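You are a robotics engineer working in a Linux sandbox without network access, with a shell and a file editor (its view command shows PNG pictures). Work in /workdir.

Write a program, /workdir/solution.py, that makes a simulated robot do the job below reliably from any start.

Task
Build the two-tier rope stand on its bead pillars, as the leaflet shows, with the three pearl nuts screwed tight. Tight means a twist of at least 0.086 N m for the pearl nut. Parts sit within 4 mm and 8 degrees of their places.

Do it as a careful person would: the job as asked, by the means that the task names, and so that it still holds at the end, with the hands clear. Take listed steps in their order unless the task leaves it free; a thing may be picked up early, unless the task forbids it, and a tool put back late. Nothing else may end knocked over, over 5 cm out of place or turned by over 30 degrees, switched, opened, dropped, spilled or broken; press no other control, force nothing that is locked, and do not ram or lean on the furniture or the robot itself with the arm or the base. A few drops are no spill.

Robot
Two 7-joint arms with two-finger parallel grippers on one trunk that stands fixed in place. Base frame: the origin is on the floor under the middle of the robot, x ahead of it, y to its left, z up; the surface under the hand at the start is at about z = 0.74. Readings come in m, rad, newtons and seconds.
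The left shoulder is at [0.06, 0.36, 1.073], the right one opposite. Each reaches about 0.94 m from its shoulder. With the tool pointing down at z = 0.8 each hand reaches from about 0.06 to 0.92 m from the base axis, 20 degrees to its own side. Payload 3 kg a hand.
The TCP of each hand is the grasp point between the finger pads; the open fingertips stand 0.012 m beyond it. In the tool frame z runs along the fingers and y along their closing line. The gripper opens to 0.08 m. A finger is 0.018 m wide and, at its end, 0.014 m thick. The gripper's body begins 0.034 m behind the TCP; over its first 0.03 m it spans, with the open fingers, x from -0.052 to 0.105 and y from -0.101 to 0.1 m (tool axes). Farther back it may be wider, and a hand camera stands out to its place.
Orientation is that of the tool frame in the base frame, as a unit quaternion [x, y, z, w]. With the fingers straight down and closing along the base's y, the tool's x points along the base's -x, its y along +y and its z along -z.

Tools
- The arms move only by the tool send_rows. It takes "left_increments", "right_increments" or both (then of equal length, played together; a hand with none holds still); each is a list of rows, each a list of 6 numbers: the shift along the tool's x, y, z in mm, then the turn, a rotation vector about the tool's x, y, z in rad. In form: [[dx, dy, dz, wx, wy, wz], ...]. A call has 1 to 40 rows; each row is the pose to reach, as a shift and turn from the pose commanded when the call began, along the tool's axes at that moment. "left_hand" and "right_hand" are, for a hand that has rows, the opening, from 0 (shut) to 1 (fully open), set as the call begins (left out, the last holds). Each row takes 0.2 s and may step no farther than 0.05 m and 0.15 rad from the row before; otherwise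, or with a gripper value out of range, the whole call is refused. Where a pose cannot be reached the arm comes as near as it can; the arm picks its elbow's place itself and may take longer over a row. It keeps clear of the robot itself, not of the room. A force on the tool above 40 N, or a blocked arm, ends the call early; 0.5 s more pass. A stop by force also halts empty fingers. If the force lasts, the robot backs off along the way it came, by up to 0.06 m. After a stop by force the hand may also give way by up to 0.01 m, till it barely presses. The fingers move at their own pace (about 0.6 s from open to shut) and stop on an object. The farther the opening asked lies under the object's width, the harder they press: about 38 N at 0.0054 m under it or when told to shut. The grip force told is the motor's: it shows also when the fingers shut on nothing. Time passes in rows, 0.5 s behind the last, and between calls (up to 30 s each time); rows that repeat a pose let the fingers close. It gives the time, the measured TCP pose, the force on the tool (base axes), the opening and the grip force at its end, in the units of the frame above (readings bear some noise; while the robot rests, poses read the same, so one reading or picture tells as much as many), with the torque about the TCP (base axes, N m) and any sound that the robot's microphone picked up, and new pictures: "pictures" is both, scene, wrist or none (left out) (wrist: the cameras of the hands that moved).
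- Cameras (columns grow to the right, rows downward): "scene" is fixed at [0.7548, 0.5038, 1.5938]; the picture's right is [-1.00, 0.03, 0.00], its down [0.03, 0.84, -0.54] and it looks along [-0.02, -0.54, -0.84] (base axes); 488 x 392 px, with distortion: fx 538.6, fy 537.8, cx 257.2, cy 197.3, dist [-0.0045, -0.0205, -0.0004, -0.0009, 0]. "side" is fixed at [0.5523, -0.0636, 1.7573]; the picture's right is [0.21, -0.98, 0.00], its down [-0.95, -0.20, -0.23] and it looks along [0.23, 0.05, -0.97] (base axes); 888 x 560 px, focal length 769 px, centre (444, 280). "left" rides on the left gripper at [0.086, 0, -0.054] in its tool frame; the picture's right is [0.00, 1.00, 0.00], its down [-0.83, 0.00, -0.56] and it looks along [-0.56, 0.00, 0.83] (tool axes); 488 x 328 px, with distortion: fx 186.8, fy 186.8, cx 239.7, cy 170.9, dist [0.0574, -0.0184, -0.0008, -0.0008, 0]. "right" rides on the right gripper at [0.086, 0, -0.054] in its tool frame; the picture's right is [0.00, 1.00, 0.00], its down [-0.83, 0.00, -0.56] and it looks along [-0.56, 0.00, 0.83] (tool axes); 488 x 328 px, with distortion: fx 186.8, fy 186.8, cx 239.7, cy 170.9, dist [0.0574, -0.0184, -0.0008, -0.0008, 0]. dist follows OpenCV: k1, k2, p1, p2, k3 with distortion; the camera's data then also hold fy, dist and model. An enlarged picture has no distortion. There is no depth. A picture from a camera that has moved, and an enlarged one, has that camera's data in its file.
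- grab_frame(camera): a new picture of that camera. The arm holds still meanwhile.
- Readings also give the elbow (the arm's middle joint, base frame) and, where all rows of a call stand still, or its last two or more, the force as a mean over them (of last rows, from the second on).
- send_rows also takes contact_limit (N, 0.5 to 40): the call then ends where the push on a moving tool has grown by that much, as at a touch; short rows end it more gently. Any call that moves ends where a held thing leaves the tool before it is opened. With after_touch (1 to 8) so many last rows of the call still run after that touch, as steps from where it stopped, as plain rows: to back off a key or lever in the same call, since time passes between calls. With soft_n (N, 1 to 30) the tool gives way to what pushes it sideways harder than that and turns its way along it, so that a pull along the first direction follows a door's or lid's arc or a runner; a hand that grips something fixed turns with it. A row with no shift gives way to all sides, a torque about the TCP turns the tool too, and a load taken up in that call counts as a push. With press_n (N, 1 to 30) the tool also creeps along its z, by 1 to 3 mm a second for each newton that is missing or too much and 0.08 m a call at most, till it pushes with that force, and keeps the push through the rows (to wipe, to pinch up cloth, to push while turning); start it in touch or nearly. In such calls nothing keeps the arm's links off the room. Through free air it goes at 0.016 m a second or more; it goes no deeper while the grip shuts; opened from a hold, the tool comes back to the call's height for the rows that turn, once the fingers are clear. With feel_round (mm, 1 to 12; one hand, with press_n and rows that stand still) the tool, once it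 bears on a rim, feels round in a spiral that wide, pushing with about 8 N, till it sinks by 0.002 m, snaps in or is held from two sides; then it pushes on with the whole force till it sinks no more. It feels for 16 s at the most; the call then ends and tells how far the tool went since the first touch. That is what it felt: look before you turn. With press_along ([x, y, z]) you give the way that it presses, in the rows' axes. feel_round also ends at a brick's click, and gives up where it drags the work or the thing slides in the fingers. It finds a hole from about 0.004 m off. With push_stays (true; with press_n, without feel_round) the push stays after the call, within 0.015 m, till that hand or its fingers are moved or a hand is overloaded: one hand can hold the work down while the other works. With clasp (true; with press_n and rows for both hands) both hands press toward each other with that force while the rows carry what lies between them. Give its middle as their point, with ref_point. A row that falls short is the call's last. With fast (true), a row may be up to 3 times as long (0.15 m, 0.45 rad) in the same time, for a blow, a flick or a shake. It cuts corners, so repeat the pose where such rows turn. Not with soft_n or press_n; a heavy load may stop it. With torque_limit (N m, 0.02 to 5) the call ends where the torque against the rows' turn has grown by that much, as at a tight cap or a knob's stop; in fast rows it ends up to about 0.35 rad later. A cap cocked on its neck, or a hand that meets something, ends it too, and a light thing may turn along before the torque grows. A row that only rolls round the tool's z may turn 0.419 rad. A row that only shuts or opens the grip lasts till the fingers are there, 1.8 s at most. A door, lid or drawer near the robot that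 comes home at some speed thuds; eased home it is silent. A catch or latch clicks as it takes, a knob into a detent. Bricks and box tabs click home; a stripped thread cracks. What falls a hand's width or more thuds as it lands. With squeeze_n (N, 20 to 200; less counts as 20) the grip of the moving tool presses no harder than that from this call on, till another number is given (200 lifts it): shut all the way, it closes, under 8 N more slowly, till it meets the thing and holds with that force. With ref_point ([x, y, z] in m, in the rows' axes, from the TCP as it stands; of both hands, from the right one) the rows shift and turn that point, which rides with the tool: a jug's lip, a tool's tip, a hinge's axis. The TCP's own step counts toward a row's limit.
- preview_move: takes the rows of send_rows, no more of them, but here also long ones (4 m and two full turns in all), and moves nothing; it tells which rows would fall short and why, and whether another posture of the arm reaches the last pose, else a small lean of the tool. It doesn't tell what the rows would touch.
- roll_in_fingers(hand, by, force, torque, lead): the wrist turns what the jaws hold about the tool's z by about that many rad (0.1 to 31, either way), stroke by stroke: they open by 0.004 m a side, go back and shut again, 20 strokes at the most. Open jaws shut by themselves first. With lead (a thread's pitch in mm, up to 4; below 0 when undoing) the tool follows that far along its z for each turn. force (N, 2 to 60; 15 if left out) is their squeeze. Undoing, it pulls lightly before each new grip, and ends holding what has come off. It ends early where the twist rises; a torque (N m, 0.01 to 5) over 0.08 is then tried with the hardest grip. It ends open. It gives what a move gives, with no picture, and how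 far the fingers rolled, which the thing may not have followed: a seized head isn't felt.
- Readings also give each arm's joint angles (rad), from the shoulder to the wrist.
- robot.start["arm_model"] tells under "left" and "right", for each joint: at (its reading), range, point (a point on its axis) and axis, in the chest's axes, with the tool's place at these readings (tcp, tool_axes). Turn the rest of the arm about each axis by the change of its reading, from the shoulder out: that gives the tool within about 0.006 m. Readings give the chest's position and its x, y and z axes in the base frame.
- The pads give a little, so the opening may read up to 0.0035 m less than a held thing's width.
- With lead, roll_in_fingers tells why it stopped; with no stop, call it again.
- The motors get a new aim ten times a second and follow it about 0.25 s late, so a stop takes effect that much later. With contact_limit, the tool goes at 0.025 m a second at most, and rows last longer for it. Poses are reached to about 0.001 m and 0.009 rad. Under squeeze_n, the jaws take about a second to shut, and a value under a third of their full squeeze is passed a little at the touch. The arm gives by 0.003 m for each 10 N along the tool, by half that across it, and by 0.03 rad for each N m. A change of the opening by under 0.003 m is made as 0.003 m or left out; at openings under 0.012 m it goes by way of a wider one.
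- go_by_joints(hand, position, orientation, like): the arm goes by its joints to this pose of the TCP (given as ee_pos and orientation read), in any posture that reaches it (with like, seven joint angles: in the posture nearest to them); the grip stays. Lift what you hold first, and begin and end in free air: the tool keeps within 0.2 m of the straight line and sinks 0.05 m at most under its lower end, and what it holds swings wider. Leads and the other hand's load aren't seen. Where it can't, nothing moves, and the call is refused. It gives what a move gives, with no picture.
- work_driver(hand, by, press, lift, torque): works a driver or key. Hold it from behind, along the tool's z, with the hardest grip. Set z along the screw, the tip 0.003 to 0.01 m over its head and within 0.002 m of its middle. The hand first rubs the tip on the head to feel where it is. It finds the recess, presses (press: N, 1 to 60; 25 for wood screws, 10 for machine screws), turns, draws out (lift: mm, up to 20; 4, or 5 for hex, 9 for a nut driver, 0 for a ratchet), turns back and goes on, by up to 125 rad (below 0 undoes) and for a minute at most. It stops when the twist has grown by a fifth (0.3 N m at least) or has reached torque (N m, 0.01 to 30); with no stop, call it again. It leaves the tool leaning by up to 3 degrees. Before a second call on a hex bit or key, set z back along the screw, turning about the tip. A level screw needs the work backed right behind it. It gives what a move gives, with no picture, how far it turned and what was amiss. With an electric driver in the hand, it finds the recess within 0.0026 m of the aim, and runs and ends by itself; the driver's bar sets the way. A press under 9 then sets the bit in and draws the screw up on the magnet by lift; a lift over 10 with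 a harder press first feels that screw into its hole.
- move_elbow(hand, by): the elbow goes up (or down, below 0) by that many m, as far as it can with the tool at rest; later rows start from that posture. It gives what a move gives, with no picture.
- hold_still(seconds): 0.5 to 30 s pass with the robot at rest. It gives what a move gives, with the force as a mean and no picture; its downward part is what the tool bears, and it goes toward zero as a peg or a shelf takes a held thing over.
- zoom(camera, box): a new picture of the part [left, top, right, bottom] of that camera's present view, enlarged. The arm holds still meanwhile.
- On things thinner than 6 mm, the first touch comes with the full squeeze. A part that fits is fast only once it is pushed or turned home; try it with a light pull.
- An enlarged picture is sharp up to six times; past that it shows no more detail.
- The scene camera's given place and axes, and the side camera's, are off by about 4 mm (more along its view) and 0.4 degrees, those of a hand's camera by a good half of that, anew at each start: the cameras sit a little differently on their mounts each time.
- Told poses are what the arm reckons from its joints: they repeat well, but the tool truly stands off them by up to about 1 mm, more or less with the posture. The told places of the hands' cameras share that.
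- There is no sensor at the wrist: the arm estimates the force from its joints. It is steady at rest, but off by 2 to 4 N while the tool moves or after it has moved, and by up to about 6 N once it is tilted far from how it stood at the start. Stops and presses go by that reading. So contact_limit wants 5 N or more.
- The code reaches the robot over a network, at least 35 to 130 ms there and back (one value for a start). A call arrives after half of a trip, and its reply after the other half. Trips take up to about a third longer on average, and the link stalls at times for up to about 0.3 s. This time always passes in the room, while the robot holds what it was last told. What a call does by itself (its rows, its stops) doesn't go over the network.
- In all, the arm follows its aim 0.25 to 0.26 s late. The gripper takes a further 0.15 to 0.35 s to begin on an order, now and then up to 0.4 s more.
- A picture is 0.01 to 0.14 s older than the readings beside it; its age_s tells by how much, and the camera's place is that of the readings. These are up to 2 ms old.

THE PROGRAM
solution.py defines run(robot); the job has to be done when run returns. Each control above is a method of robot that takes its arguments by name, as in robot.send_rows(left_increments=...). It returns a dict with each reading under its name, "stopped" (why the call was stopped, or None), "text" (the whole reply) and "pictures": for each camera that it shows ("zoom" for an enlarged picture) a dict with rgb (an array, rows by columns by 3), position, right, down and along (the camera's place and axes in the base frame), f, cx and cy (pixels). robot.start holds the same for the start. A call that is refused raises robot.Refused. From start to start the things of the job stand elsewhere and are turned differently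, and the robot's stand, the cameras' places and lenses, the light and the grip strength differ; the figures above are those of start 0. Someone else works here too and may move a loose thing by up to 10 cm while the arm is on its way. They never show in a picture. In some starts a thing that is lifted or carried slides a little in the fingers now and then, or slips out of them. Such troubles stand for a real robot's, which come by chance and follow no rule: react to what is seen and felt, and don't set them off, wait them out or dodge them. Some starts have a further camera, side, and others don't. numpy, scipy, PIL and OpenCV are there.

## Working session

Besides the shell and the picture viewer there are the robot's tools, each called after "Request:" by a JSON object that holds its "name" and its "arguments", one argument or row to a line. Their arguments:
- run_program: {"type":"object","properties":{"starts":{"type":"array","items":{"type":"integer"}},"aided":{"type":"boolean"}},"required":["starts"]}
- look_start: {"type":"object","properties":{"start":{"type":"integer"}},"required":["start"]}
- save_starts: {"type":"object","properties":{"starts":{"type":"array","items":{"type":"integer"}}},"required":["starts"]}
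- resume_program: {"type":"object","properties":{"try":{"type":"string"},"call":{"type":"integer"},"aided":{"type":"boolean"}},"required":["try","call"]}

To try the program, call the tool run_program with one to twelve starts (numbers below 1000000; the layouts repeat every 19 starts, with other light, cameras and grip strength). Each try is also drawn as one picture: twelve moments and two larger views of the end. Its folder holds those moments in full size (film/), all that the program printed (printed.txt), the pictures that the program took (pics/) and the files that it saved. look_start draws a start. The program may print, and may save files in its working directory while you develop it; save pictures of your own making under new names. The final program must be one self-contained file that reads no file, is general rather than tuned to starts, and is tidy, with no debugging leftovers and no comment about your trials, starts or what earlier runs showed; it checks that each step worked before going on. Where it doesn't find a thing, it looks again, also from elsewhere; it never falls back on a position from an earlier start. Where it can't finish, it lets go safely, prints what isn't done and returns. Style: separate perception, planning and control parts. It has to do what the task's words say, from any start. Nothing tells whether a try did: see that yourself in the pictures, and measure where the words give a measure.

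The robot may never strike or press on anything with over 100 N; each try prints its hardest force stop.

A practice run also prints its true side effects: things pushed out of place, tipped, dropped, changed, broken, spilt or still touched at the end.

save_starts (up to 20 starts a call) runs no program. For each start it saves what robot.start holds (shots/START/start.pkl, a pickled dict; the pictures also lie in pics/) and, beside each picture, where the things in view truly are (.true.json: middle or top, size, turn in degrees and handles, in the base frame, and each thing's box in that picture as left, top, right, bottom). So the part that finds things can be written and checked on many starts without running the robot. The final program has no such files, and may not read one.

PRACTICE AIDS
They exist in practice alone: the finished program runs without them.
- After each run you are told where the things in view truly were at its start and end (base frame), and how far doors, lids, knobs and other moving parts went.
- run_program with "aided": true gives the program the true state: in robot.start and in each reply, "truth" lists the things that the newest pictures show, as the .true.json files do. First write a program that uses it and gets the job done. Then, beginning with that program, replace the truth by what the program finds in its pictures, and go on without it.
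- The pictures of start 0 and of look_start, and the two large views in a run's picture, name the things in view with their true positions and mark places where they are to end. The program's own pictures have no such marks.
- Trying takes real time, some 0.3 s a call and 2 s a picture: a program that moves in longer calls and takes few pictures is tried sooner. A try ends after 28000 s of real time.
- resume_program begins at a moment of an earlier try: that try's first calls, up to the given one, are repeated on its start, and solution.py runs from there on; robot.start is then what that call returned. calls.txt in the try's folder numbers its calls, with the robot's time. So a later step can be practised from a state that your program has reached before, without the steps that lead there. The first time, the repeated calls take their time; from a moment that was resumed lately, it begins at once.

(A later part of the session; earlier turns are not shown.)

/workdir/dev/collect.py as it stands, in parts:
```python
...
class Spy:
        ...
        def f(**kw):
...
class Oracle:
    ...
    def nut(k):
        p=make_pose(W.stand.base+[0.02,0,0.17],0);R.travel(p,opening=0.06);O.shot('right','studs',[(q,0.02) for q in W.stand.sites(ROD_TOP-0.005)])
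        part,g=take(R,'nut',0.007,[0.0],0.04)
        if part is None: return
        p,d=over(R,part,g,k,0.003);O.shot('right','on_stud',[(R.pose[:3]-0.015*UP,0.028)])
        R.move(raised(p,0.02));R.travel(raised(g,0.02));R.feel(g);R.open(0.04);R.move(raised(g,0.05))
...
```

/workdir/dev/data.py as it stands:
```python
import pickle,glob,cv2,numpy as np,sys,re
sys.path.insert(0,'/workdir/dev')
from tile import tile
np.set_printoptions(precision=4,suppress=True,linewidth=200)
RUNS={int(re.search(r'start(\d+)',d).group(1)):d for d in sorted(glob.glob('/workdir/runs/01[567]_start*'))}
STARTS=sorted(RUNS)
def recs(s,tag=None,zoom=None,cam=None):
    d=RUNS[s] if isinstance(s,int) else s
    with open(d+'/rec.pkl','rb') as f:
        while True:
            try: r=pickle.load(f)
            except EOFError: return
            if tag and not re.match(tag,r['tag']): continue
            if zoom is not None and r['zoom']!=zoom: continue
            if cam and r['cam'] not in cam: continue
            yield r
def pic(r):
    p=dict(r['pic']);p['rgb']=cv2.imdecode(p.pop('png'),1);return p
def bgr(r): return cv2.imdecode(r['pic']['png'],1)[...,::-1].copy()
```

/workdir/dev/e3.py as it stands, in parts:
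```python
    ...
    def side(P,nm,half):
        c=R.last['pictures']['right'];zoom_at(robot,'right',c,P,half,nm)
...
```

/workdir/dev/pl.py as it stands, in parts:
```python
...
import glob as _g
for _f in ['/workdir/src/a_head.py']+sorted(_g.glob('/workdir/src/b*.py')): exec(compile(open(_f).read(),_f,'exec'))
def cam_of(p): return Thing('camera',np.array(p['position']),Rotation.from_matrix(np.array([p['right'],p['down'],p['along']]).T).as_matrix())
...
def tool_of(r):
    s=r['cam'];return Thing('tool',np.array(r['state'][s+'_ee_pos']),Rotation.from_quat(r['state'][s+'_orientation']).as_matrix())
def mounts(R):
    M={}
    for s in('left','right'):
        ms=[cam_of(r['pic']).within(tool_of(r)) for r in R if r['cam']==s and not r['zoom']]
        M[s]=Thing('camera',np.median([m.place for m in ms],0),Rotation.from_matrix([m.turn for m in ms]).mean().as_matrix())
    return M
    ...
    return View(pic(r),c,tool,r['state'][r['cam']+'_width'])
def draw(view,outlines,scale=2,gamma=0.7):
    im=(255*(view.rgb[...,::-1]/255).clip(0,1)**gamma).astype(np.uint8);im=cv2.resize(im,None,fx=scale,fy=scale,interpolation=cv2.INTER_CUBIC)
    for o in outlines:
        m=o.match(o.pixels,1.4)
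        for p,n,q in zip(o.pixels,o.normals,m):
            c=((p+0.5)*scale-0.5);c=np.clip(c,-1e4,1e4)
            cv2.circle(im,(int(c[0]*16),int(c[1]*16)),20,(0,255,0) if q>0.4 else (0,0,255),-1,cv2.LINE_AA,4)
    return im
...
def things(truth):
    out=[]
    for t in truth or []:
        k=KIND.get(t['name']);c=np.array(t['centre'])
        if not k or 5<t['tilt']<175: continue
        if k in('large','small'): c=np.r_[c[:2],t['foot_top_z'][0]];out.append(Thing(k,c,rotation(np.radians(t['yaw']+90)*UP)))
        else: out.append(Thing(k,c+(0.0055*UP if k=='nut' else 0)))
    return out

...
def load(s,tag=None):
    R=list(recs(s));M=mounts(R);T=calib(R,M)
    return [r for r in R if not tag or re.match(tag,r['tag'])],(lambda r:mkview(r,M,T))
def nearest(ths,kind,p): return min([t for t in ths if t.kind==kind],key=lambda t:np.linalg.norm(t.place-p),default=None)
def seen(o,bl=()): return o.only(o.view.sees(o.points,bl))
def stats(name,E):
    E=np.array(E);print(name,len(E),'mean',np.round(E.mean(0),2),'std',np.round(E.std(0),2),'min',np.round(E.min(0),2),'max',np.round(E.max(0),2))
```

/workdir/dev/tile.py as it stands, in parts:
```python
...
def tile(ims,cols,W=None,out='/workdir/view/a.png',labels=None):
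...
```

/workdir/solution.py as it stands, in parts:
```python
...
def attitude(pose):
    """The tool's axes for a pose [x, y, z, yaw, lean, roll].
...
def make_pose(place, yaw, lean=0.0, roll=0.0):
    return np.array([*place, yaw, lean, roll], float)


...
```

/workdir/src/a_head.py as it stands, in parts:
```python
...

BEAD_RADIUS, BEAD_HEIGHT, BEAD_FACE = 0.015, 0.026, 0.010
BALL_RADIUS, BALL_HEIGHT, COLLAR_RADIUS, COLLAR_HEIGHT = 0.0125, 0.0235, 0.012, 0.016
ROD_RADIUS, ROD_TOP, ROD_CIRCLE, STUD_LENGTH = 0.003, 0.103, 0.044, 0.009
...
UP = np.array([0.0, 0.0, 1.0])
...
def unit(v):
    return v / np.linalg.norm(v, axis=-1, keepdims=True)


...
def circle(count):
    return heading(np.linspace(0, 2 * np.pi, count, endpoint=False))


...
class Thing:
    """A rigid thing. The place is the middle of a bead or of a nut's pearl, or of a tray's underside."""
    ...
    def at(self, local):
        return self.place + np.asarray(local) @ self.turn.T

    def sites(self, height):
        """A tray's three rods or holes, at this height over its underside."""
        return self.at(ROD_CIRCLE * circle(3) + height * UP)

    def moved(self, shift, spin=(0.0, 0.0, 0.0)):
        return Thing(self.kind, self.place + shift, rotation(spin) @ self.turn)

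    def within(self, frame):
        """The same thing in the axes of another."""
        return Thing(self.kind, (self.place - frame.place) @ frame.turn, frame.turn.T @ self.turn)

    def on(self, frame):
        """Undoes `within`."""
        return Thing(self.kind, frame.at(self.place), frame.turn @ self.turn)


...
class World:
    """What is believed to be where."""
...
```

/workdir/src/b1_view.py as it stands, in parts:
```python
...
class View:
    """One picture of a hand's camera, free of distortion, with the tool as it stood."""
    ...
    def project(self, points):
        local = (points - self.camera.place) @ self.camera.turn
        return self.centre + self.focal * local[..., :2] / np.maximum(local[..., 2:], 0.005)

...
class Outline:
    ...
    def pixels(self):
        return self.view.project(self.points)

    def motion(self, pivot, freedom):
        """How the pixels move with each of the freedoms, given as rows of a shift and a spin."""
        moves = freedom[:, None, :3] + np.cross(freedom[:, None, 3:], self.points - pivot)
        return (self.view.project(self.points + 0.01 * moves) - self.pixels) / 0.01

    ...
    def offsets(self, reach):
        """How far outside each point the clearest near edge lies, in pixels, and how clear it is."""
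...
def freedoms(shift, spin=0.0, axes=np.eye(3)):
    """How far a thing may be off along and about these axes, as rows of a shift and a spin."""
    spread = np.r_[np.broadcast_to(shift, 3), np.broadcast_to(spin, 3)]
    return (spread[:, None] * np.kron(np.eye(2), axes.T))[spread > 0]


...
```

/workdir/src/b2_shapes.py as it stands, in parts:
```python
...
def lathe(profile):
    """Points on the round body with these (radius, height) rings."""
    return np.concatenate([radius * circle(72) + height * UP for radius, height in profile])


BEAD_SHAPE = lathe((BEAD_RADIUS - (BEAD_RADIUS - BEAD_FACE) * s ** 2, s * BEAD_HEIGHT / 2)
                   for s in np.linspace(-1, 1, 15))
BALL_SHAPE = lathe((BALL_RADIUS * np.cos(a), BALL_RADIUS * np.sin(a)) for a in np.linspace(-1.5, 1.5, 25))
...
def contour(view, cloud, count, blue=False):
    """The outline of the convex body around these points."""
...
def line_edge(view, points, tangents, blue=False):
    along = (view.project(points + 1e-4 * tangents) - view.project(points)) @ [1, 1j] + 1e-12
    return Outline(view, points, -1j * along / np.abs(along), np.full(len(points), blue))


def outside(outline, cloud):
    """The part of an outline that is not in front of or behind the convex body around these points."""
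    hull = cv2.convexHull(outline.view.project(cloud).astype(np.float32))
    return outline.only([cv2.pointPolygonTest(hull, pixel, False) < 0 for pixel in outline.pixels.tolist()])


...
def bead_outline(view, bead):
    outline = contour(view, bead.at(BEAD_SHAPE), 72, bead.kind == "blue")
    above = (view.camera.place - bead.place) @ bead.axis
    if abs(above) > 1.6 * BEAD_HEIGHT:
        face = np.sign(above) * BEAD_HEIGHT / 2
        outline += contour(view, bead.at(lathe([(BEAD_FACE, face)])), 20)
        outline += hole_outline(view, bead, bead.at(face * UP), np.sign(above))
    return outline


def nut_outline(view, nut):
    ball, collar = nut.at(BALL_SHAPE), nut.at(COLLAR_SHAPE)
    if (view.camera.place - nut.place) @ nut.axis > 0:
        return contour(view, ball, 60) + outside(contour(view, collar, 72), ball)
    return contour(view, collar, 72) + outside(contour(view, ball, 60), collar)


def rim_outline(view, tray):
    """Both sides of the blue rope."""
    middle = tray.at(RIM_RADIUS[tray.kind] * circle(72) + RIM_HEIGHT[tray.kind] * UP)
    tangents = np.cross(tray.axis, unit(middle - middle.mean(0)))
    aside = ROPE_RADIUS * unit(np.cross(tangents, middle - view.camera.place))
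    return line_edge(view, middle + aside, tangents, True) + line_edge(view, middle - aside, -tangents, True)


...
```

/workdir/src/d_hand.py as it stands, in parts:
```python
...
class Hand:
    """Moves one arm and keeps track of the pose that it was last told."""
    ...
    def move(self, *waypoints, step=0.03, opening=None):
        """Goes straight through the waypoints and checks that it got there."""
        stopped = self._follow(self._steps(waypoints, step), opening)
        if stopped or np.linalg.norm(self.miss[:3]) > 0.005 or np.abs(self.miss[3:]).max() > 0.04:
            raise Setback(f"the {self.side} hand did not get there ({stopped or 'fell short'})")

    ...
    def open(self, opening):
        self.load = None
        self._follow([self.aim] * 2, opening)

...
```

View /workdir/view/a.png

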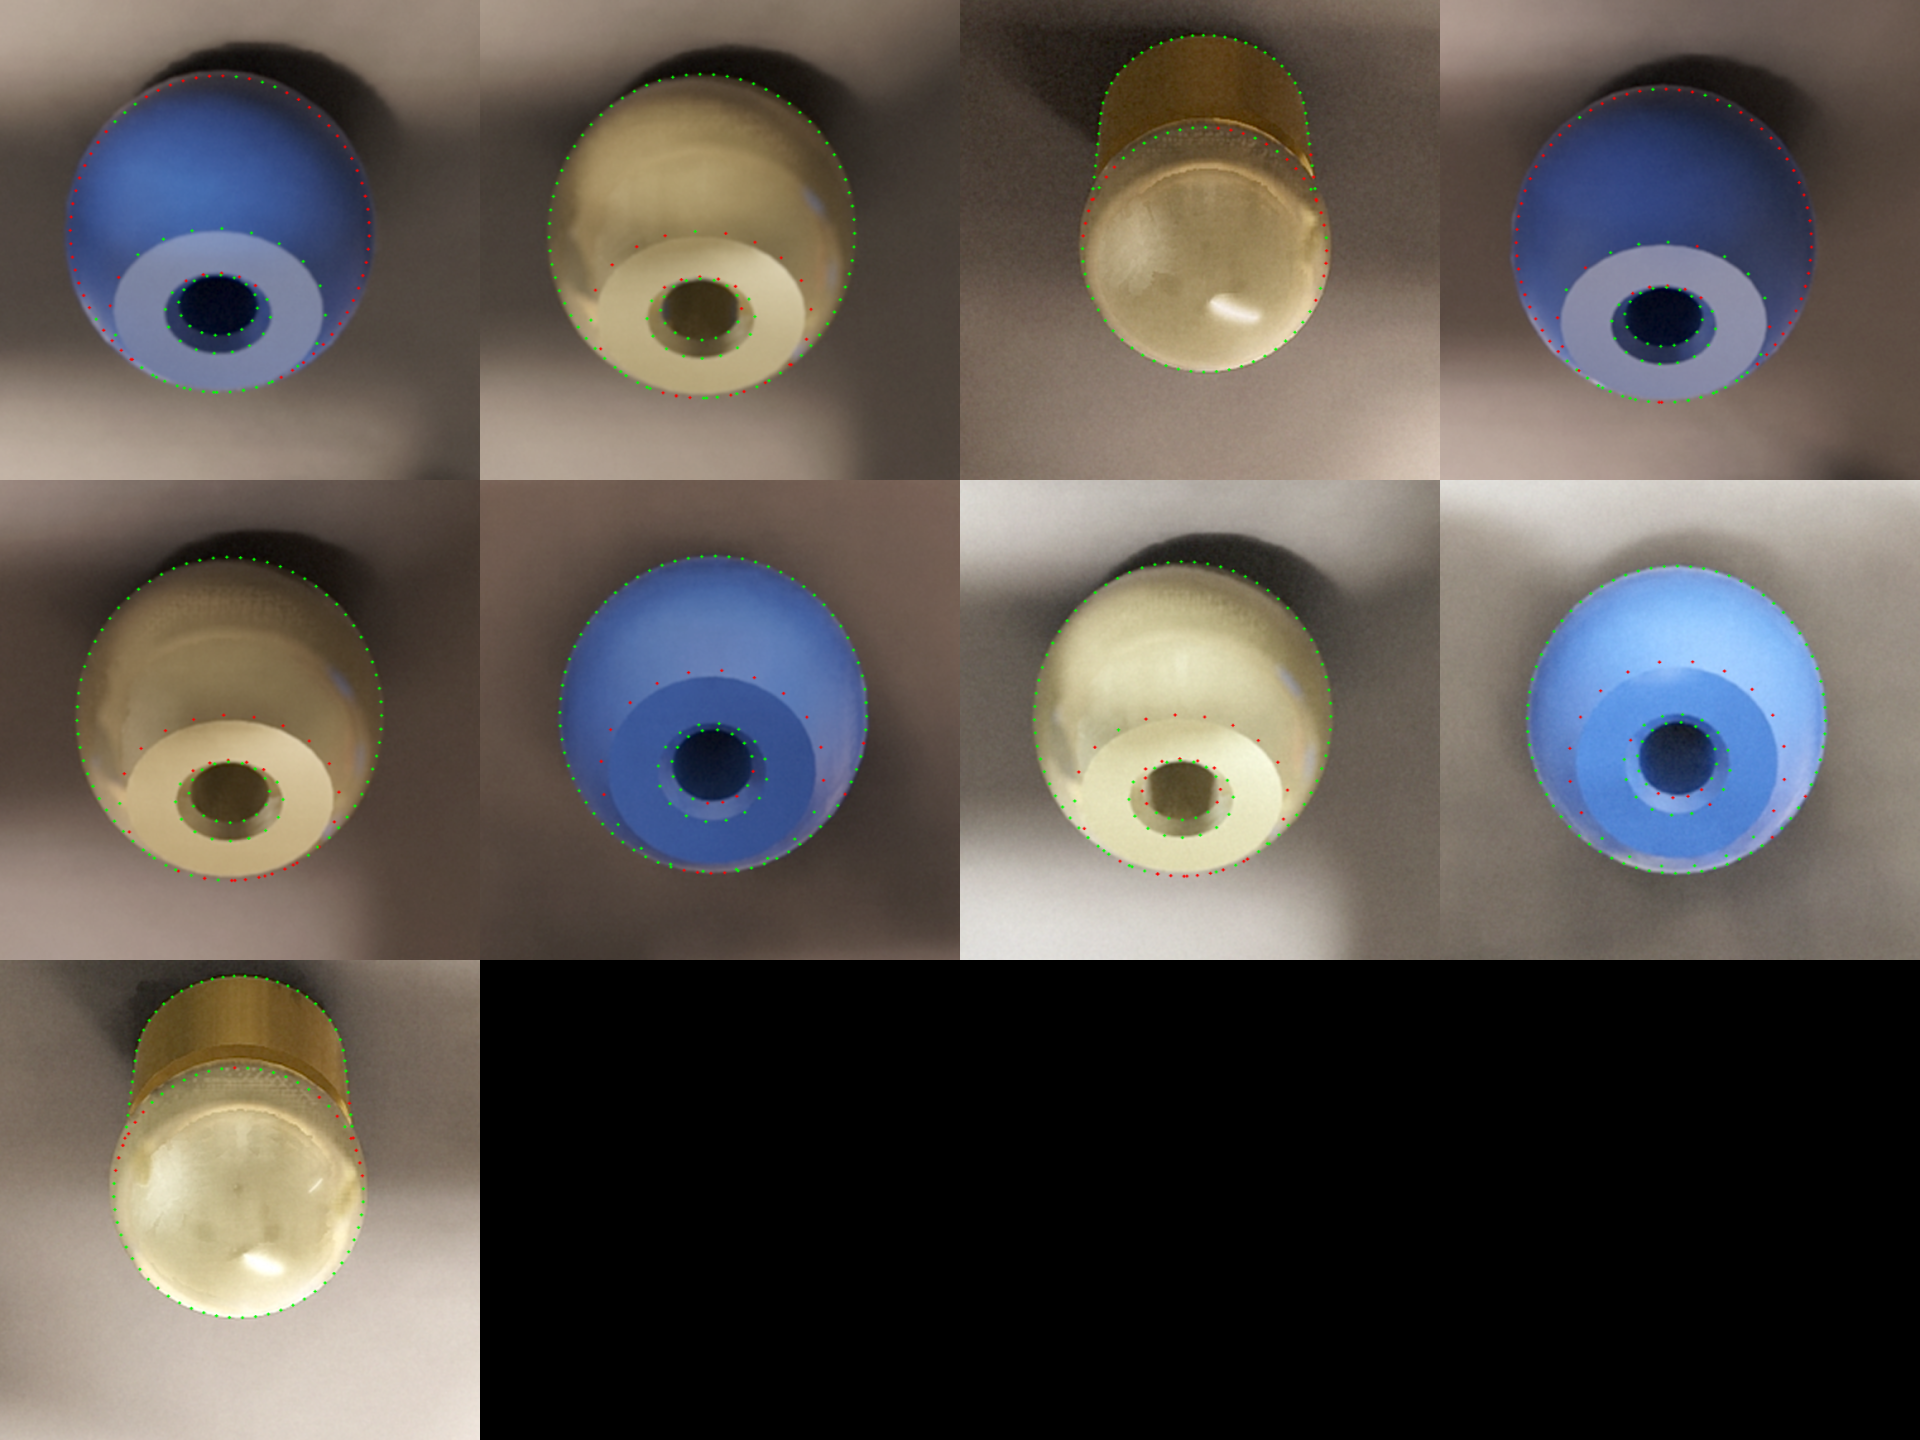

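```bash
cd /workdir && sed -i 's/outline = contour(view, bead.at(BEAD_SHAPE), 72, bead.kind == "blue")/outline = contour(view, bead.at(BEAD_SHAPE), 72)/' src/b2_shapes.py && cat > dev/cal3.py <<'E'
exec(open('dev/pl.py').read())
D=[]
for s in STARTS[::2]:
    R,V=load(s,'hover_(blue|pearl|nut)')
    for a,b in list(zip(R[::2],R[1::2]))[s%2::2]:
        v=V(b);kind=a['tag'][6:];ths=things(a['truth'])
        th=min([t for t in ths if t.kind==kind],key=lambda t:np.linalg.norm(v.project(t.place)-v.size/2))
        if np.linalg.norm(v.project(th.place)-v.size/2)<60: D.append([v,th,th])
def bead_feats(v,t,P):
    s=np.linspace(-1,1,27);ell=np.sqrt(15**2-(15**2-P['face']**2)*s**2)
    r=ell+P['bulge']*4*s**2*(1-s**2)
    sh=lathe(zip(r/1000,s*0.013))
    return [contour(v,t.at(sh),72),contour(v,t.at(lathe([(P['face']/1000,0.013)])),30),contour(v,t.at(lathe([(P['mouth']/1000,0.013)])),16),contour(v,t.at(lathe([(P['hole']/1000,0.013-P['deep']/1000)])),16)]
def nut_feats(v,t,P):
    ball=t.at(BALL_SHAPE*P['ball']/12.5);col=t.at(lathe([(P['col']/1000,-P['bh']/1000),(P['col']/1000,(P['ch']-P['bh'])/1000)]))
    return [outside(contour(v,ball,72),col),outside(contour(v,col,72),ball)]
def tune(DD,feats,P,keys):
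    for it in range(5):
        H=0;g=0;E=[];rs=[]
        for d in DD:
            v,th,t=d;al=lambda t,P=P:(lambda f:sum(f[1:],f[0]))(feats(v,t,P))
            t,q=fit(t,freedoms(0.0015),lambda t:[al(t)]);d[2]=t;o=al(t);off,cl=o.offsets(3)
            E.append(np.r_[(t.place-th.place)@v.tool.turn*1000,(t.place-th.place)@unit(th.place-v.camera.place)*1000,q])
            mo=o.motion(t.place,freedoms(0.001));A=(mo[...,0]*o.normals.real+mo[...,1]*o.normals.imag).T;B=[]
            fo=feats(v,t,P)
            for k in keys:
                f2=feats(v,t,{**P,k:P[k]+0.1});col=[]
                for x,y in zip(fo,f2):
                    dd=(y.pixels[None]-x.pixels[:,None])@[1,1j];j=np.abs(dd).argmin(1);dd=dd[np.arange(len(j)),j];nn=x.normals+y.normals[j]
                    col.append((dd/(nn/np.abs(nn))).real/0.1)
                B.append(np.concatenate(col))
            B=np.array(B).T;w=np.sqrt(cl/(1+off**2))[:,None];A=A*w;B=B*w;r=off*w[:,0]
            Pj=np.eye(len(A))-A@np.linalg.pinv(A);H=H+B.T@Pj@B;g=g+B.T@Pj@r;rs.append(r.std())
        d=np.linalg.solve(H+np.eye(len(keys)),g)
        for k,x in zip(keys,d): P[k]=round(P[k]+x,3)
        print(P,np.mean(rs));
    stats('err',E)
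tune([d for d in D if d[1].kind!='nut'],bead_feats,dict(face=9.3,bulge=0,mouth=4.8,hole=3.6,deep=1.2),['face','bulge','mouth','hole','deep'])
tune([d for d in D if d[1].kind=='nut'],nut_feats,dict(ball=12.7,col=12,bh=23.4,ch=15),['ball','bh'])
E
python3 dev/cal3.py; python3 - <<'E'
import json,glob
print([(t['name'],t['size']) for t in json.load(open(glob.glob('/workdir/shots/0/pics/*side.true.json')[0]))] if 0 else open(glob.glob('/workdir/shots/0/**/*left.true.json',recursive=True)[0]).read()[:600])
E
```

```text
{'face': np.float64(9.358), 'bulge': np.float64(-0.022), 'mouth': np.float64(4.785), 'hole': np.float64(3.607), 'deep': np.float64(1.296)} 0.4075332908597046
{'face': np.float64(9.374), 'bulge': np.float64(-0.027), 'mouth': np.float64(4.78), 'hole': np.float64(3.609), 'deep': np.float64(1.305)} 0.3958480646424045
{'face': np.float64(9.379), 'bulge': np.float64(-0.029), 'mouth': np.float64(4.778), 'hole': np.float64(3.609), 'deep': np.float64(1.306)} 0.3958060714134212
{'face': np.float64(9.381), 'bulge': np.float64(-0.03), 'mouth': np.float64(4.778), 'hole': np.float64(3.609), 'deep': np.float64(1.306)} 0.39618159129707997
{'face': np.float64(9.382), 'bulge': np.float64(-0.03), 'mouth': np.float64(4.778), 'hole': np.float64(3.609), 'deep': np.float64(1.306)} 0.3963301443908696
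err 46 mean [ 2.01  0.09 -2.88 -3.51  0.84] std [0.91 1.02 0.43 0.75 0.03] min [ 0.57 -1.71 -3.9  -5.76  0.75] max [ 5.    2.95 -2.02 -2.3   0.9 ]
{'ball': np.float64(12.841), 'col': 12, 'bh': np.float64(22.954), 'ch': 15} 0.46580084930257054
{'ball': np.float64(12.933), 'col': 12, 'bh': np.float64(22.776), 'ch': 15} 0.3787390895819469
{'ball': np.float64(12.968), 'col': 12, 'bh': np.float64(22.742), 'ch': 15} 0.3119731330119718
{'ball': np.float64(12.977), 'col': 12, 'bh': np.float64(22.739), 'ch': 15} 0.30101503724857465
{'ball': np.float64(12.979), 'col': 12, 'bh': np.float64(22.74), 'ch': 15} 0.30021720886030995
err 13 mean [-0.32 -0.37  0.43  0.53  0.85] std [0.46 0.41 0.16 0.28 0.03] min [-1.03 -1.15  0.11  0.19  0.77] max [0.28 0.07 0.68 1.02 0.9 ]
{"time_s": 0.0, "things": [{"name": "large rope tray", "centre": [0.8, -0.05, 0.801], "size": [0.184, 0.184, 0.104], "yaw": -90.0, "tilt": 0, "foot_top_z": [0.749, 0.852], "box": [9, 172, 121, 257]}, {"name": "small rope tray", "centre": [0.82, -0.265, 0.76], "size": [0.156, 0.156, 0.023], "yaw": -90.0, "tilt": 0, "foot_top_z": [0.749, 0.772], "box": [-19, 188, 28, 239]}, {"name": "pillar bead", "centre": [0.865, 0.11, 0.762], "size": [0.03, 0.03, 0.026], "yaw": -90.0, "tilt": 0, "foot_top_z": [0.749, 0.775], "box": [148, 219, 159, 223]}, {"name": "pillar bead", "centre": [0.795, 0.18, 0.762],
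```

```bash
cd /workdir && python3 - <<'E'
s=open('dev/cal3.py').read()
s=s.replace("15**2-(15**2-","P['R']**2-(P['R']**2-").replace("dict(face=9.3,bulge=0,mouth=4.8,hole=3.6,deep=1.2),['face','bulge','mouth','hole','deep']","dict(R=15.2,face=9.5,bulge=0,mouth=4.8,hole=3.6,deep=1.2),['R','face','bulge','mouth','hole','deep']").replace("P[k]=round(P[k]+x,3)","P[k]=round(float(P[k]+x),3)")
s=s.replace("    stats('err',E)","    stats('err',E);return E")
s=s[:s.index("tune([d for d in D if d[1].kind=='nut']")].replace("tune([d for d in D if d[1].kind!='nut']","DD=[d for d in D if d[1].kind!='nut'];E=tune(DD")
s+='''
for d,e in list(zip(DD,E))[:24]: print(np.round(d[1].place,2),np.round(d[0].tool.turn[:,0],1),np.round(e,1),np.round((d[2].place-d[1].place)*1000,1))
'''
open('dev/cal3.py','w').write(s)
E
python3 dev/cal3.py
```

```text
{'R': 15.324, 'face': 9.557, 'bulge': 0.001, 'mouth': 4.868, 'hole': 3.67, 'deep': 1.238} 0.35260121524579846
{'R': 15.356, 'face': 9.571, 'bulge': 0.001, 'mouth': 4.887, 'hole': 3.681, 'deep': 1.239} 0.31688513723612505
{'R': 15.365, 'face': 9.575, 'bulge': 0.002, 'mouth': 4.892, 'hole': 3.683, 'deep': 1.237} 0.31230942135648454
{'R': 15.366, 'face': 9.576, 'bulge': 0.002, 'mouth': 4.893, 'hole': 3.683, 'deep': 1.236} 0.3121655334532097
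{'R': 15.367, 'face': 9.576, 'bulge': 0.002, 'mouth': 4.893, 'hole': 3.684, 'deep': 1.236} 0.3122755155710448
err 46 mean [ 0.23  0.08 -0.9  -0.85  0.84] std [0.78 1.04 0.43 0.63 0.03] min [-1.41 -1.79 -1.91 -2.71  0.75] max [ 2.85  2.94 -0.16  0.59  0.92]
[0.72 0.25 0.76] [-1.   0.2  0. ] [-0.2 -0.4 -1.6 -1.2  0.9] [ 0.1 -0.4  1.6]
[0.8  0.18 0.76] [-1.   0.3  0. ] [-0.  -0.4 -1.1 -0.8  0.9] [-0.1 -0.4  1.1]
[0.8  0.11 0.76] [-0.9  0.3  0. ] [-0.2 -0.7 -0.7 -0.4  0.8] [-0.1 -0.8  0.7]
[0.72 0.11 0.76] [-0.5  0.9  0. ] [-0.3  0.2 -0.9 -0.5  0.8] [ 0.3 -0.1  0.9]
[0.86 0.11 0.76] [0.9 0.2 0.4] [ 2.   1.2 -1.  -2.1  0.9] [ 1.6 -0.9  1.7]
[0.73 0.24 0.76] [-1.   0.2 -0. ] [-0.2 -0.  -0.8 -0.5  0.9] [ 0.2 -0.1  0.8]
[0.8  0.17 0.76] [-1.   0.3 -0. ] [ 0.  -1.2 -1.5 -1.2  0.9] [-0.3 -1.1  1.5]
[0.8  0.1  0.76] [-0.9  0.4 -0. ] [-0.1 -1.  -0.6 -0.4  0.8] [-0.2 -1.   0.6]
[0.73 0.1  0.76] [-0.3  1.  -0. ] [-0.5 -0.1 -0.6 -0.2  0.8] [ 0.1 -0.5  0.6]
[0.87 0.1  0.76] [0.9 0.  0.4] [ 0.4  1.8 -1.2 -1.2  0.9] [-0.1 -1.8  1.2]
[0.72 0.25 0.76] [-1.   0.2  0. ] [ 0.1 -0.3 -0.5 -0.4  0.8] [-0.1 -0.2  0.5]
[0.8  0.18 0.76] [-1.   0.2  0. ] [ 0.4 -0.3 -0.6 -0.7  0.8] [-0.4 -0.2  0.6]
[0.8  0.11 0.76] [-0.9  0.3 -0. ] [-0.2 -0.4 -0.2  0.   0.8] [ 0.1 -0.5  0.2]
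[0.72 0.11 0.76] [-0.5  0.9 -0. ] [-0.4  0.2 -0.2  0.1  0.8] [ 0.4 -0.3  0.2]
[0.86 0.11 0.76] [0.9 0.2 0.4] [ 1.3  0.4 -0.3 -1.1  0.9] [ 1.1 -0.2  0.8]
[0.71 0.24 0.76] [-1.   0.2  0. ] [-0.1  0.9 -1.4 -1.   0.9] [0.3 0.8 1.4]
[0.78 0.17 0.76] [-1.   0.3  0. ] [-0.   1.2 -1.2 -0.9  0.9] [0.4 1.2 1.2]
[0.78 0.1  0.76] [-0.9  0.4  0. ] [-0.1  1.3 -1.1 -0.8  0.8] [0.6 1.2 1.1]
[0.71 0.1  0.76] [-0.6  0.8 -0. ] [ 0.9  1.3 -1.3 -1.5  0.8] [0.5 1.5 1.2]
[0.85 0.1  0.76] [1.  0.  0.3] [ 2.9 -1.2 -1.  -2.7  0.9] [2.4 1.3 1.8]
[0.71 0.25 0.76] [-1.   0.2  0. ] [ 1.   0.1 -1.  -1.4  0.9] [-1.   0.3  1. ]
[0.79 0.18 0.76] [-1.   0.3  0. ] [ 0.8  0.3 -0.8 -1.1  0.9] [-0.6  0.5  0.8]
[0.79 0.11 0.76] [-0.9  0.3  0. ] [ 0.4  0.3 -0.3 -0.5  0.8] [-0.3  0.4  0.3]
[0.72 0.11 0.76] [-0.5  0.9  0. ] [ 0.2  0.5 -0.5 -0.6  0.8] [0.4 0.4 0.5]
```

```bash
cd /workdir && python3 - <<'E'
exec(open('dev/pl.py').read())
for s in (0,1,5,9,14):
    st=pickle.load(open(f'shots/{s}/start.pkl','rb'))
    for side in('left','right'):
        m=cam_of(st['pictures'][side]).within(Thing('t',np.array(st[side+'_ee_pos']),Rotation.from_quat(st[side+'_orientation']).as_matrix()))
        p=st['pictures'][side];print(s,side,m.place,m.turn[:,2],m.turn[:,0],p['f'],p['cx'],p['cy'],p['dist'],p['rgb'].shape)
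R=list(recs(0,'survey|calib|hover_blue'))
for r in R[:14]: print(r['tag'],r['zoom'],r['state']['time'],cam_of(r['pic']).within(tool_of(r)).place)
E
```

```text
0 left [ 0.0853 -0.0006 -0.0555] [-0.5627 -0.0015  0.8267] [-0.0018  1.      0.0006] 186.8 239.7 170.9 [ 0.0574 -0.0184 -0.0008 -0.0008  0.    ] (328, 488, 3)
0 right [ 0.0858 -0.0009 -0.0545] [-0.5631 -0.0023  0.8264] [-0.0029  1.      0.0008] 186.8 239.7 170.9 [ 0.0574 -0.0184 -0.0008 -0.0008  0.    ] (328, 488, 3)
1 left [ 0.0854 -0.0007 -0.0556] [-0.5614  0.0008  0.8275] [-0.0002  1.     -0.0011] 186.8 239.7 170.9 [ 0.0574 -0.0184 -0.0008 -0.0008  0.    ] (328, 488, 3)
1 right [ 0.0863 -0.0007 -0.0544] [-0.5615 -0.0005  0.8275] [-0.0007  1.      0.0001] 186.8 239.7 170.9 [ 0.0574 -0.0184 -0.0008 -0.0008  0.    ] (328, 488, 3)
5 left [ 0.086   0.0003 -0.0553] [-0.5607 -0.0002  0.828 ] [-0.0005  1.     -0.0001] 186.8 239.7 170.9 [ 0.0574 -0.0184 -0.0008 -0.0008  0.    ] (328, 488, 3)
5 right [ 0.0854  0.0005 -0.0545] [-0.5617  0.0005  0.8273] [ 0.0003  1.     -0.0004] 186.8 239.7 170.9 [ 0.0574 -0.0184 -0.0008 -0.0008  0.    ] (328, 488, 3)
9 left [ 0.0855 -0.0005 -0.0556] [-0.5618 -0.0011  0.8272] [0.0002 1.     0.0015] 186.8 239.7 170.9 [ 0.0574 -0.0184 -0.0008 -0.0008  0.    ] (328, 488, 3)
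9 right [ 0.0864 -0.0007 -0.0545] [-0.563  -0.0015  0.8265] [-0.001   1.      0.0011] 186.8 239.7 170.9 [ 0.0574 -0.0184 -0.0008 -0.0008  0.    ] (328, 488, 3)
14 left [ 0.0858 -0.0007 -0.0553] [-0.5619 -0.0009  0.8272] [-0.0008  1.      0.0006] 186.8 239.7 170.9 [ 0.0574 -0.0184 -0.0008 -0.0008  0.    ] (328, 488, 3)
14 right [ 0.0867  0.0001 -0.0545] [-0.5619 -0.0017  0.8272] [-0.0016  1.      0.001 ] 186.8 239.7 170.9 [ 0.0574 -0.0184 -0.0008 -0.0008  0.    ] (328, 488, 3)
survey False 2.4 [ 0.0857 -0.0013 -0.0555]
survey True 2.4 [ 0.086  -0.0014 -0.0554]
survey True 2.4 [ 0.086  -0.0011 -0.0553]
survey False 8.0 [ 0.0862 -0.0009 -0.0545]
survey True 8.0 [ 0.0862 -0.0009 -0.0541]
survey True 8.0 [ 0.0863 -0.0009 -0.054 ]
calib False 31.5 [ 0.0859 -0.0007 -0.0541]
calib True 31.5 [ 0.086  -0.0007 -0.0538]
calib True 31.5 [ 0.086  -0.0011 -0.0538]
calib True 31.5 [ 0.0863 -0.0014 -0.0538]
calib False 35.2 [ 0.0866  0.0001 -0.0546]
calib True 35.2 [ 0.0867  0.0001 -0.0545]
calib False 38.7 [ 0.0855  0.0014 -0.0545]
calib True 38.7 [ 0.0856  0.0015 -0.0545]
```

```bash
cd /workdir && cat > dev/e10.py <<'E'
np.set_printoptions(precision=2,suppress=True,linewidth=200)
LOG=open('log.txt','w')
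def run(robot):
    W=World(0.749);H={s:Hand(robot,s,W) for s in('left','right')}
    def show(tag,r,side,ref):
        p=r['pictures'].get(side) if r.get('pictures') else None;out=[tag,r.get('time')]
        if side+'_ee_pos' in r:
            e=np.array(r[side+'_ee_pos']);out+=['ee-goal',(e-ref[:3])*1000]
        if p:
            C=np.array([p['right'],p['down'],p['along']]).T;N=np.array([[0,1,0],[-0.8269,0,-0.5623],[-0.5623,0,0.8269]]).T;A=C@N.T
            t=p['position']-A@[0.086,0,-0.054];out+=['cam-goal',(t-ref[:3])*1000,'rot',Rotation.from_matrix(attitude(ref).T@A).as_rotvec()*1000]
            if side+'_ee_pos' in r: out+=['mount',(p['position']-e)@A*1000]
        print(*out,file=LOG,flush=True)
    for side,y,sg in(('left',0.25,-1),('right',-0.25,1)):
        h=H[side]
        for k,(x,z,yaw) in enumerate([(0.65,0.93,0),(0.72,0.9,1.6*sg),(0.72,0.88,1.6*sg),(0.66,0.9,3*sg)]):
            g=make_pose([x,y,z],yaw);h.move(g);print(side,g,'miss',h.miss*1000,file=LOG)
            r=robot.grab_frame(camera=side);show('grab',r,side,g)
            if k==0: print(r.keys(),r['text'],file=LOG)
            show('grab',robot.grab_frame(camera=side),side,g)
            for i in range(3): show('still',robot.send_rows(**{side+'_increments':[[0]*6]},pictures='wrist'),side,g)
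            show('hold',robot.hold_still(seconds=2),side,g)
            show('grab',robot.grab_frame(camera=side),side,g)
E
cat old/a_head.py old/c_plan.py old/d_hand.py dev/e10.py > solution.py
```

```text
(no output)
```

Request:
{"name": "run_program", "arguments": {
  "starts": [0],
  "aided": true
}}

```text
start 0: the program ran to its end; ended at 59 s after 64 calls; force stops 0; side effects: none; picture: runs/018_start0/film.png
truly, at the start (base frame, m): large rope tray middle [0.8, -0.05, 0.801], turned -90.0 degrees; small rope tray middle [0.82, -0.265, 0.76], turned -90.0 degrees; pillar bead middle [0.865, 0.11, 0.762], turned -90.0 degrees; pillar bead middle [0.795, 0.18, 0.762], turned -90.0 degrees; pillar bead middle [0.725, 0.25, 0.762], turned -90.0 degrees; pillar pearl middle [0.795, 0.11, 0.762], turned -90.0 degrees; pillar pearl middle [0.725, 0.18, 0.762], turned -90.0 degrees; pillar pearl middle [0.865, 0.25, 0.762], turned -90.0 degrees; pillar bead middle [0.725, 0.11, 0.762], turned -90.0 degrees; pillar bead middle [0.865, 0.18, 0.762], turned -90.0 degrees; pillar bead middle [0.795, 0.25, 0.762], turned -90.0 degrees; pearl nut middle [0.685, -0.2, 0.767], turned -90.0 degrees; pearl nut middle [0.685, -0.275, 0.767], turned -90.0 degrees; pearl nut middle [0.685, -0.35, 0.767], turned -90.0 degrees; brown work board middle [0.755, -0.05, 0.744], turned -90.0 degrees
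truly, at the end (base frame, m): large rope tray middle [0.8, -0.05, 0.801], turned -90.0 degrees; small rope tray middle [0.82, -0.265, 0.76], turned -90.0 degrees; pillar bead middle [0.865, 0.11, 0.762], turned -90.0 degrees; pillar bead middle [0.795, 0.18, 0.762], turned -90.0 degrees; pillar bead middle [0.725, 0.25, 0.762], turned -90.0 degrees; pillar pearl middle [0.795, 0.11, 0.762], turned -90.0 degrees; pillar pearl middle [0.725, 0.18, 0.762], turned -90.0 degrees; pillar pearl middle [0.865, 0.25, 0.762], turned -90.0 degrees; pillar bead middle [0.725, 0.11, 0.762], turned -90.0 degrees; pillar bead middle [0.865, 0.18, 0.762], turned -90.0 degrees; pillar bead middle [0.795, 0.25, 0.762], turned -90.0 degrees; pearl nut middle [0.685, -0.2, 0.767], turned -90.0 degrees; pearl nut middle [0.685, -0.275, 0.767], turned -90.0 degrees; pearl nut middle [0.685, -0.35, 0.767], turned -90.0 degrees; brown work board middle [0.755, -0.05, 0.744], turned -90.0 degrees; napkin middle [0.926, 0.512, 0.758], its own corners [[0.93, 0.625, 0.741], [0.967, 0.533, 0.741], [0.885, 0.418, 0.741], [0.84, 0.572, 0.741]], 33% lying open
```

```bash
cd /workdir && cat runs/018_start0/log.txt | cut -c1-170 | head -48
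```

```text
left [0.65 0.25 0.93 0.   0.   0.  ] miss [-0.3  0.5  0.5 -2.  -0.   0. ]
grab None cam-goal [ 0.57 -0.56  1.56] rot [-0.16  0.5   4.29]
dict_keys(['stopped', 'text', 'taken', 'truth', 'pictures']) taken
grab None cam-goal [ 0.57 -0.48  1.25] rot [0.05 0.64 4.25]
still 2.7 ee-goal [-0.2  0.4 -0.3] cam-goal [ 0.52 -0.47  1.25] rot [ 0.63 -0.5   3.82] mount [ 85.26  -0.86 -55.54]
still 3.5 ee-goal [-0.3  0.4 -0.3] cam-goal [ 0.42 -0.37  1.25] rot [ 0.63 -0.5   3.77] mount [ 85.26  -0.75 -55.54]
still 4.3 ee-goal [-0.3  0.4 -0.3] cam-goal [ 0.42 -0.37  1.25] rot [ 0.63 -0.5   3.77] mount [ 85.26  -0.75 -55.54]
hold 6.8 ee-goal [-0.3  0.4 -0.3]
grab None cam-goal [ 0.52 -0.37  1.25] rot [ 0.63 -0.5   3.77]
left [ 0.72  0.25  0.9  -1.6   0.    0.  ] miss [ 0.1   0.1   0.   -1.91  0.04 -2.83]
grab None cam-goal [ 0.32 -0.55  1.4 ] rot [ 1.93 -0.02  1.89]
grab None cam-goal [ 0.29 -0.36  1.3 ] rot [2.01 0.01 1.09]
still 11.2 ee-goal [0.1 0.2 0. ] cam-goal [ 0.29 -0.47  1.41] rot [ 1.49 -0.13 -0.94] mount [ 85.33   0.2  -55.42]
still 12.0 ee-goal [0.1 0.2 0. ] cam-goal [ 0.29 -0.47  1.41] rot [ 1.49 -0.13 -0.99] mount [ 85.33   0.21 -55.42]
still 12.8 ee-goal [0.1 0.2 0. ] cam-goal [ 0.29 -0.47  1.41] rot [ 1.54 -0.13 -0.99] mount [ 85.33   0.2  -55.42]
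hold 15.3 ee-goal [0.1 0.2 0. ]
grab None cam-goal [ 0.29 -0.47  1.41] rot [ 1.49 -0.13 -0.99]
left [ 0.72  0.25  0.88 -1.6   0.    0.  ] miss [ 0.    0.1   0.    3.74 -1.4  -1.43]
grab None cam-goal [ 0.23 -0.76  1.18] rot [ 1.49  0.14 -0.23]
grab None cam-goal [ 0.23 -0.65  1.18] rot [ 1.44  0.19 -0.23]
still 17.1 ee-goal [ 0.   0.2 -0.1] cam-goal [ 0.14 -0.66  1.3 ] rot [ 1.32 -0.02 -0.22] mount [ 85.14   0.16 -55.4 ]
still 17.9 ee-goal [ 0.   0.2 -0.1] cam-goal [ 0.14 -0.66  1.29] rot [ 1.35  0.01 -0.26] mount [ 85.15   0.16 -55.41]
still 18.7 ee-goal [ 0.   0.2 -0.1] cam-goal [ 0.14 -0.66  1.29] rot [ 1.35  0.01 -0.26] mount [ 85.15   0.16 -55.41]
hold 21.2 ee-goal [ 0.   0.2 -0.1]
grab None cam-goal [ 0.14 -0.66  1.29] rot [ 1.4   0.01 -0.26]
left [ 0.66  0.25  0.9  -3.    0.    0.  ] miss [-0.2   0.1   0.6  -5.53 -0.    0.  ]
grab None cam-goal [-0.05  0.    2.05] rot [-0.02 -0.59  6.39]
grab None cam-goal [-0.15  0.11  2.09] rot [-0.06 -1.01  5.33]
still 25.4 ee-goal [0.1 0.1 0.5] cam-goal [ 0.17 -0.07  1.9 ] rot [-0.5  -1.12  3.57] mount [ 86.03   0.18 -55.39]
still 26.2 ee-goal [0.1 0.1 0.5] cam-goal [ 0.17 -0.08  1.9 ] rot [-0.54 -1.13  3.54] mount [ 86.03   0.18 -55.39]
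still 27.0 ee-goal [0.1 0.1 0.6] cam-goal [ 0.17 -0.07  1.9 ] rot [-0.51 -1.01  3.57] mount [ 86.04   0.18 -55.28]
hold 29.5 ee-goal [0.1 0.1 0.6]
grab None cam-goal [ 0.16 -0.07  1.9 ] rot [-0.51 -1.05  3.57]
right [ 0.65 -0.25  0.93  0.    0.    0.  ] miss [ 0.5  0.5  0.3 -2.  -2.  -0. ]
grab None cam-goal [ 0.7  -0.95  0.85] rot [0.3  1.8  2.77]
dict_keys(['stopped', 'text', 'taken', 'truth', 'pictures']) taken
grab None cam-goal [ 0.36 -1.25  0.3 ] rot [0.61 2.39 2.54]
still 32.1 ee-goal [ 0.3  0.1 -0.2] cam-goal [ 0.24 -1.1   0.31] rot [0.76 1.08 3.01] mount [ 86.05  -1.2  -54.5 ]
still 32.9 ee-goal [ 0.3  0.1 -0.2] cam-goal [ 0.24 -1.1   0.41] rot [0.76 1.08 3.06] mount [ 86.05  -1.21 -54.6 ]
still 33.7 ee-goal [ 0.3  0.1 -0.2] cam-goal [ 0.25 -1.1   0.41] rot [0.76 1.   3.06] mount [ 86.05  -1.21 -54.61]
hold 36.2 ee-goal [ 0.3  0.1 -0.2]
grab None cam-goal [ 0.24 -1.1   0.41] rot [0.76 1.08 3.06]
right [ 0.72 -0.25  0.9   1.6   0.    0.  ] miss [ 0.4  -0.1   0.7   4.74  1.44  1.39]
grab None cam-goal [ 0.31 -1.05  0.99] rot [-2.86  0.14 -0.24]
grab None cam-goal [ 0.19 -1.04  1.  ] rot [-2.8   0.03  0.64]
still 40.6 ee-goal [ 0.3 -0.3  0.4] cam-goal [ 0.15 -0.81  0.54] rot [-2.9  -0.42  2.53] mount [ 86.51   0.17 -54.13]
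still 41.4 ee-goal [ 0.3 -0.3  0.4] cam-goal [ 0.16 -0.81  0.64] rot [-2.86 -0.42  2.55] mount [ 86.51   0.17 -54.23]
still 42.2 ee-goal [ 0.3 -0.3  0.4] cam-goal [ 0.15 -0.91  0.54] rot [-2.9  -0.42  2.53] mount [ 86.61   0.17 -54.13]
```

```bash
cd /workdir && python3 - <<'E'
s=open('dev/pl.py').read()
a=s.index("def mounts(R)");b=s.index("def draw(")
s=s[:a]+'''NOM=Thing('camera',np.array([0.086,0,-0.054]),Rotation.from_matrix(np.array([[0,1,0],[-0.8269,0,-0.5623],[-0.5623,0,0.8269]]).T).as_matrix())
def tool_by_cam(r):
    c=cam_of(r['pic']);turn=c.turn@NOM.turn.T;return Thing('tool',c.place-turn@NOM.place,turn)
def mounts(R): return {s:np.median([tool_of(r).place-tool_by_cam(r).place for r in R if r['cam']==s and not r['zoom']] or [[0,0,0]],0) for s in('left','right')}
def mkview(r,M,shift=None):
    tool=tool_by_cam(r).moved(M[r['cam']])
    return View(pic(r),(shift[r['cam']] if shift else NOM).on(tool),tool,r['state'][r['cam']+'_width'])
'''+s[b:]
s=s.replace("0.0055*UP","0.005*UP")
s+='''
def tune(DD,feats,P,keys,free,its=4):
    for it in range(its):
        H=0;g=0;E=[];rs=[]
        for d in DD:
            vs,th,t=d;al=lambda v,t:(lambda f:sum(f[1:],f[0]))([seen(x) for x in feats(v,t,P)])
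            t,q=fit(t,free*0.5,lambda t:[al(v,t) for v in vs]);d[2]=t
            E.append(np.r_[(t.place-th.place)*1000,np.degrees(Rotation.from_matrix(t.turn@th.turn.T).as_rotvec()),q]);AA=[];BB=[];rr=[]
            for v in vs:
                o=al(v,t)
                if len(o.points)<6: continue
                off,cl=o.offsets(3)
                mo=o.motion(t.place,free);A=(mo[...,0]*o.normals.real+mo[...,1]*o.normals.imag).T;B=[]
                fo=[seen(x) for x in feats(v,t,P)]
                for k in keys:
                    f2=feats(v,t,{**P,k:P[k]+0.1});col=[]
                    for x,y in zip(fo,f2):
                        if not len(x.points): continue
                        dd=(y.pixels[None]-x.pixels[:,None])@[1,1j];j=(np.abs(dd)+5*np.abs(x.normals[:,None]-y.normals[None])).argmin(1);dd=dd[np.arange(len(j)),j];nn=x.normals+y.normals[j]
                        col.append((dd/(nn/np.abs(nn))).real/0.1)
                    B.append(np.concatenate(col))
                B=np.array(B).T;w=np.sqrt(cl/(1+off**2))[:,None];AA.append(A*w);BB.append(B*w);rr.append(off*w[:,0])
            A,B,r=map(np.concatenate,(AA,BB,rr));Pj=np.eye(len(A))-A@np.linalg.pinv(A);H=H+B.T@Pj@B;g=g+B.T@Pj@r;rs.append(r.std())
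        d=np.linalg.solve(H+np.eye(len(keys)),g)
        for k,x in zip(keys,d): P[k]=round(float(P[k]+1.3*x),3)
        print(P,round(np.mean(rs),3))
    stats('err',E);return E
'''
open('dev/pl.py','w').write(s)
s=open('src/a_head.py').read()
s=s.replace("0.015, 0.026, 0.010","0.0154, 0.026, 0.0096").replace("0.0125, 0.0235, 0.012, 0.016","0.013, 0.023, 0.012, 0.015")
open('src/a_head.py','w').write(s)
s=open('src/b2_shapes.py').read()
s=s.replace("(BEAD_RADIUS - (BEAD_RADIUS - BEAD_FACE) * s ** 2, s * BEAD_HEIGHT / 2)","(np.sqrt(BEAD_RADIUS ** 2 * (1 - s ** 2) + BEAD_FACE ** 2 * s ** 2), s * BEAD_HEIGHT / 2)")
a=s.index("    if (view.camera.place - nut.place)");b=s.index("def rim_outline")
s=s[:a]+"    return outside(contour(view, ball, 72), collar) + outside(contour(view, collar, 72), ball)\n\n\n"+s[b:]
open('src/b2_shapes.py','w').write(s)
E
cat > dev/cal4.py <<'E'
exec(open('dev/pl.py').read())
def rim(v,t,P):
    middle=t.at(P['rr']/1000*circle(120)+P['rh']/1000*UP);tg=np.cross(t.axis,unit(middle-middle.mean(0)));a=P['rope']/1000*unit(np.cross(tg,middle-v.camera.place))
    return [line_edge(v,middle+a,tg,True),line_edge(v,middle-a,-tg,True)]
def stand(v,t,P):
    out=rim(v,t,P);r=P['r']/1000
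    for tip in t.at(P['c']/1000*circle(3)+ROD_TOP*UP):
        T=[(P['d']/1000,0),(P['rt']/1000,-P['ch']/1000)]
        out+=[contour(v,tip+lathe(T[:1]),10),contour(v,tip+lathe(T+[(P['rt']/1000,-0.009)]),24),outside(contour(v,tip+lathe([(r,-0.009),(r,-0.093)]),60),tip+lathe([(0.0035,0),(0.0035,-0.01)]))]
    return out
D=[];D2=[]
for s in STARTS[::3]:
    R,V=load(s,'calib|hover_large|hover_small')
    for i,r in enumerate(R):
        if not r['zoom']:
            if r['tag']=='hover_small':
                th=nearest(things(r['truth']),'small',0)
                if th: D2.append([[V(x) for x in R[i:i+4]],th,th])
            elif r['tag']=='hover_large' or i%3==0:
                th=nearest(things(r['truth']),'large',0);D.append([[V(x) for x in R[i:i+(4 if r['tag']=='hover_large' else 2)]],th,th])
P=dict(rr=89,rh=34,rope=3,r=3,c=44,d=1.8,rt=3,ch=1.2)
E=tune(D,stand,P,['rr','rh','rope','r','d','rt','ch'],freedoms(0.003,[0,0,0.02]))
ims=[draw(v,[seen(o) for o in stand(v,d[2],P)],2) for d in (D[1],) for v in d[0]]
def small(v,t,P):
    out=rim(v,t,P)
    for c in t.sites(0.006): out+=[contour(v,c+lathe([(P['mouth']/1000,0)]),16),contour(v,c+lathe([(P['hole']/1000,-0.0012)]),16)]
    return out
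P2=dict(rr=75,rh=20,rope=3,mouth=4.9,hole=3.7)
E=tune(D2,small,P2,list(P2),freedoms(0.003,[0,0,0.02]))
ims+=[draw(v,[seen(o) for o in small(v,D2[1][2],P2)],2) for v in D2[1][0][:2]]
tile(ims,2,976)
E
python3 dev/cal4.py
```

```text
{'rr': 89.017, 'rh': 34.025, 'rope': 2.822, 'r': 2.901, 'c': 44, 'd': 1.948, 'rt': 2.961, 'ch': 1.379} 0.411
{'rr': 89.0, 'rh': 34.057, 'rope': 2.779, 'r': 2.888, 'c': 44, 'd': 1.971, 'rt': 2.964, 'ch': 1.571} 0.411
{'rr': 88.998, 'rh': 34.074, 'rope': 2.769, 'r': 2.885, 'c': 44, 'd': 1.976, 'rt': 2.964, 'ch': 1.624} 0.413
{'rr': 88.997, 'rh': 34.083, 'rope': 2.767, 'r': 2.884, 'c': 44, 'd': 1.977, 'rt': 2.964, 'ch': 1.634} 0.414
err 21 mean [-0.22  0.07  0.9   0.    0.    0.01  0.7 ] std [0.35 0.67 0.38 0.   0.   0.3  0.05] min [-0.84 -1.3   0.25  0.    0.   -0.61  0.58] max [0.54 1.61 1.68 0.   0.   0.45 0.77]
{'rr': 75.136, 'rh': 19.773, 'rope': 2.9, 'mouth': 4.908, 'hole': 3.964} 0.601
{'rr': 75.125, 'rh': 19.709, 'rope': 2.832, 'mouth': 4.962, 'hole': 4.108} 0.562
{'rr': 75.095, 'rh': 19.69, 'rope': 2.791, 'mouth': 5.009, 'hole': 4.123} 0.525
{'rr': 75.071, 'rh': 19.7, 'rope': 2.768, 'mouth': 5.035, 'hole': 4.122} 0.519
err 7 mean [-0.36  0.39  0.33  0.    0.   -0.15  0.72] std [0.47 0.4  0.43 0.   0.   0.27 0.03] min [-1.08  0.07 -0.37  0.    0.   -0.64  0.66] max [0.28 1.32 1.06 0.   0.   0.14 0.76]
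```

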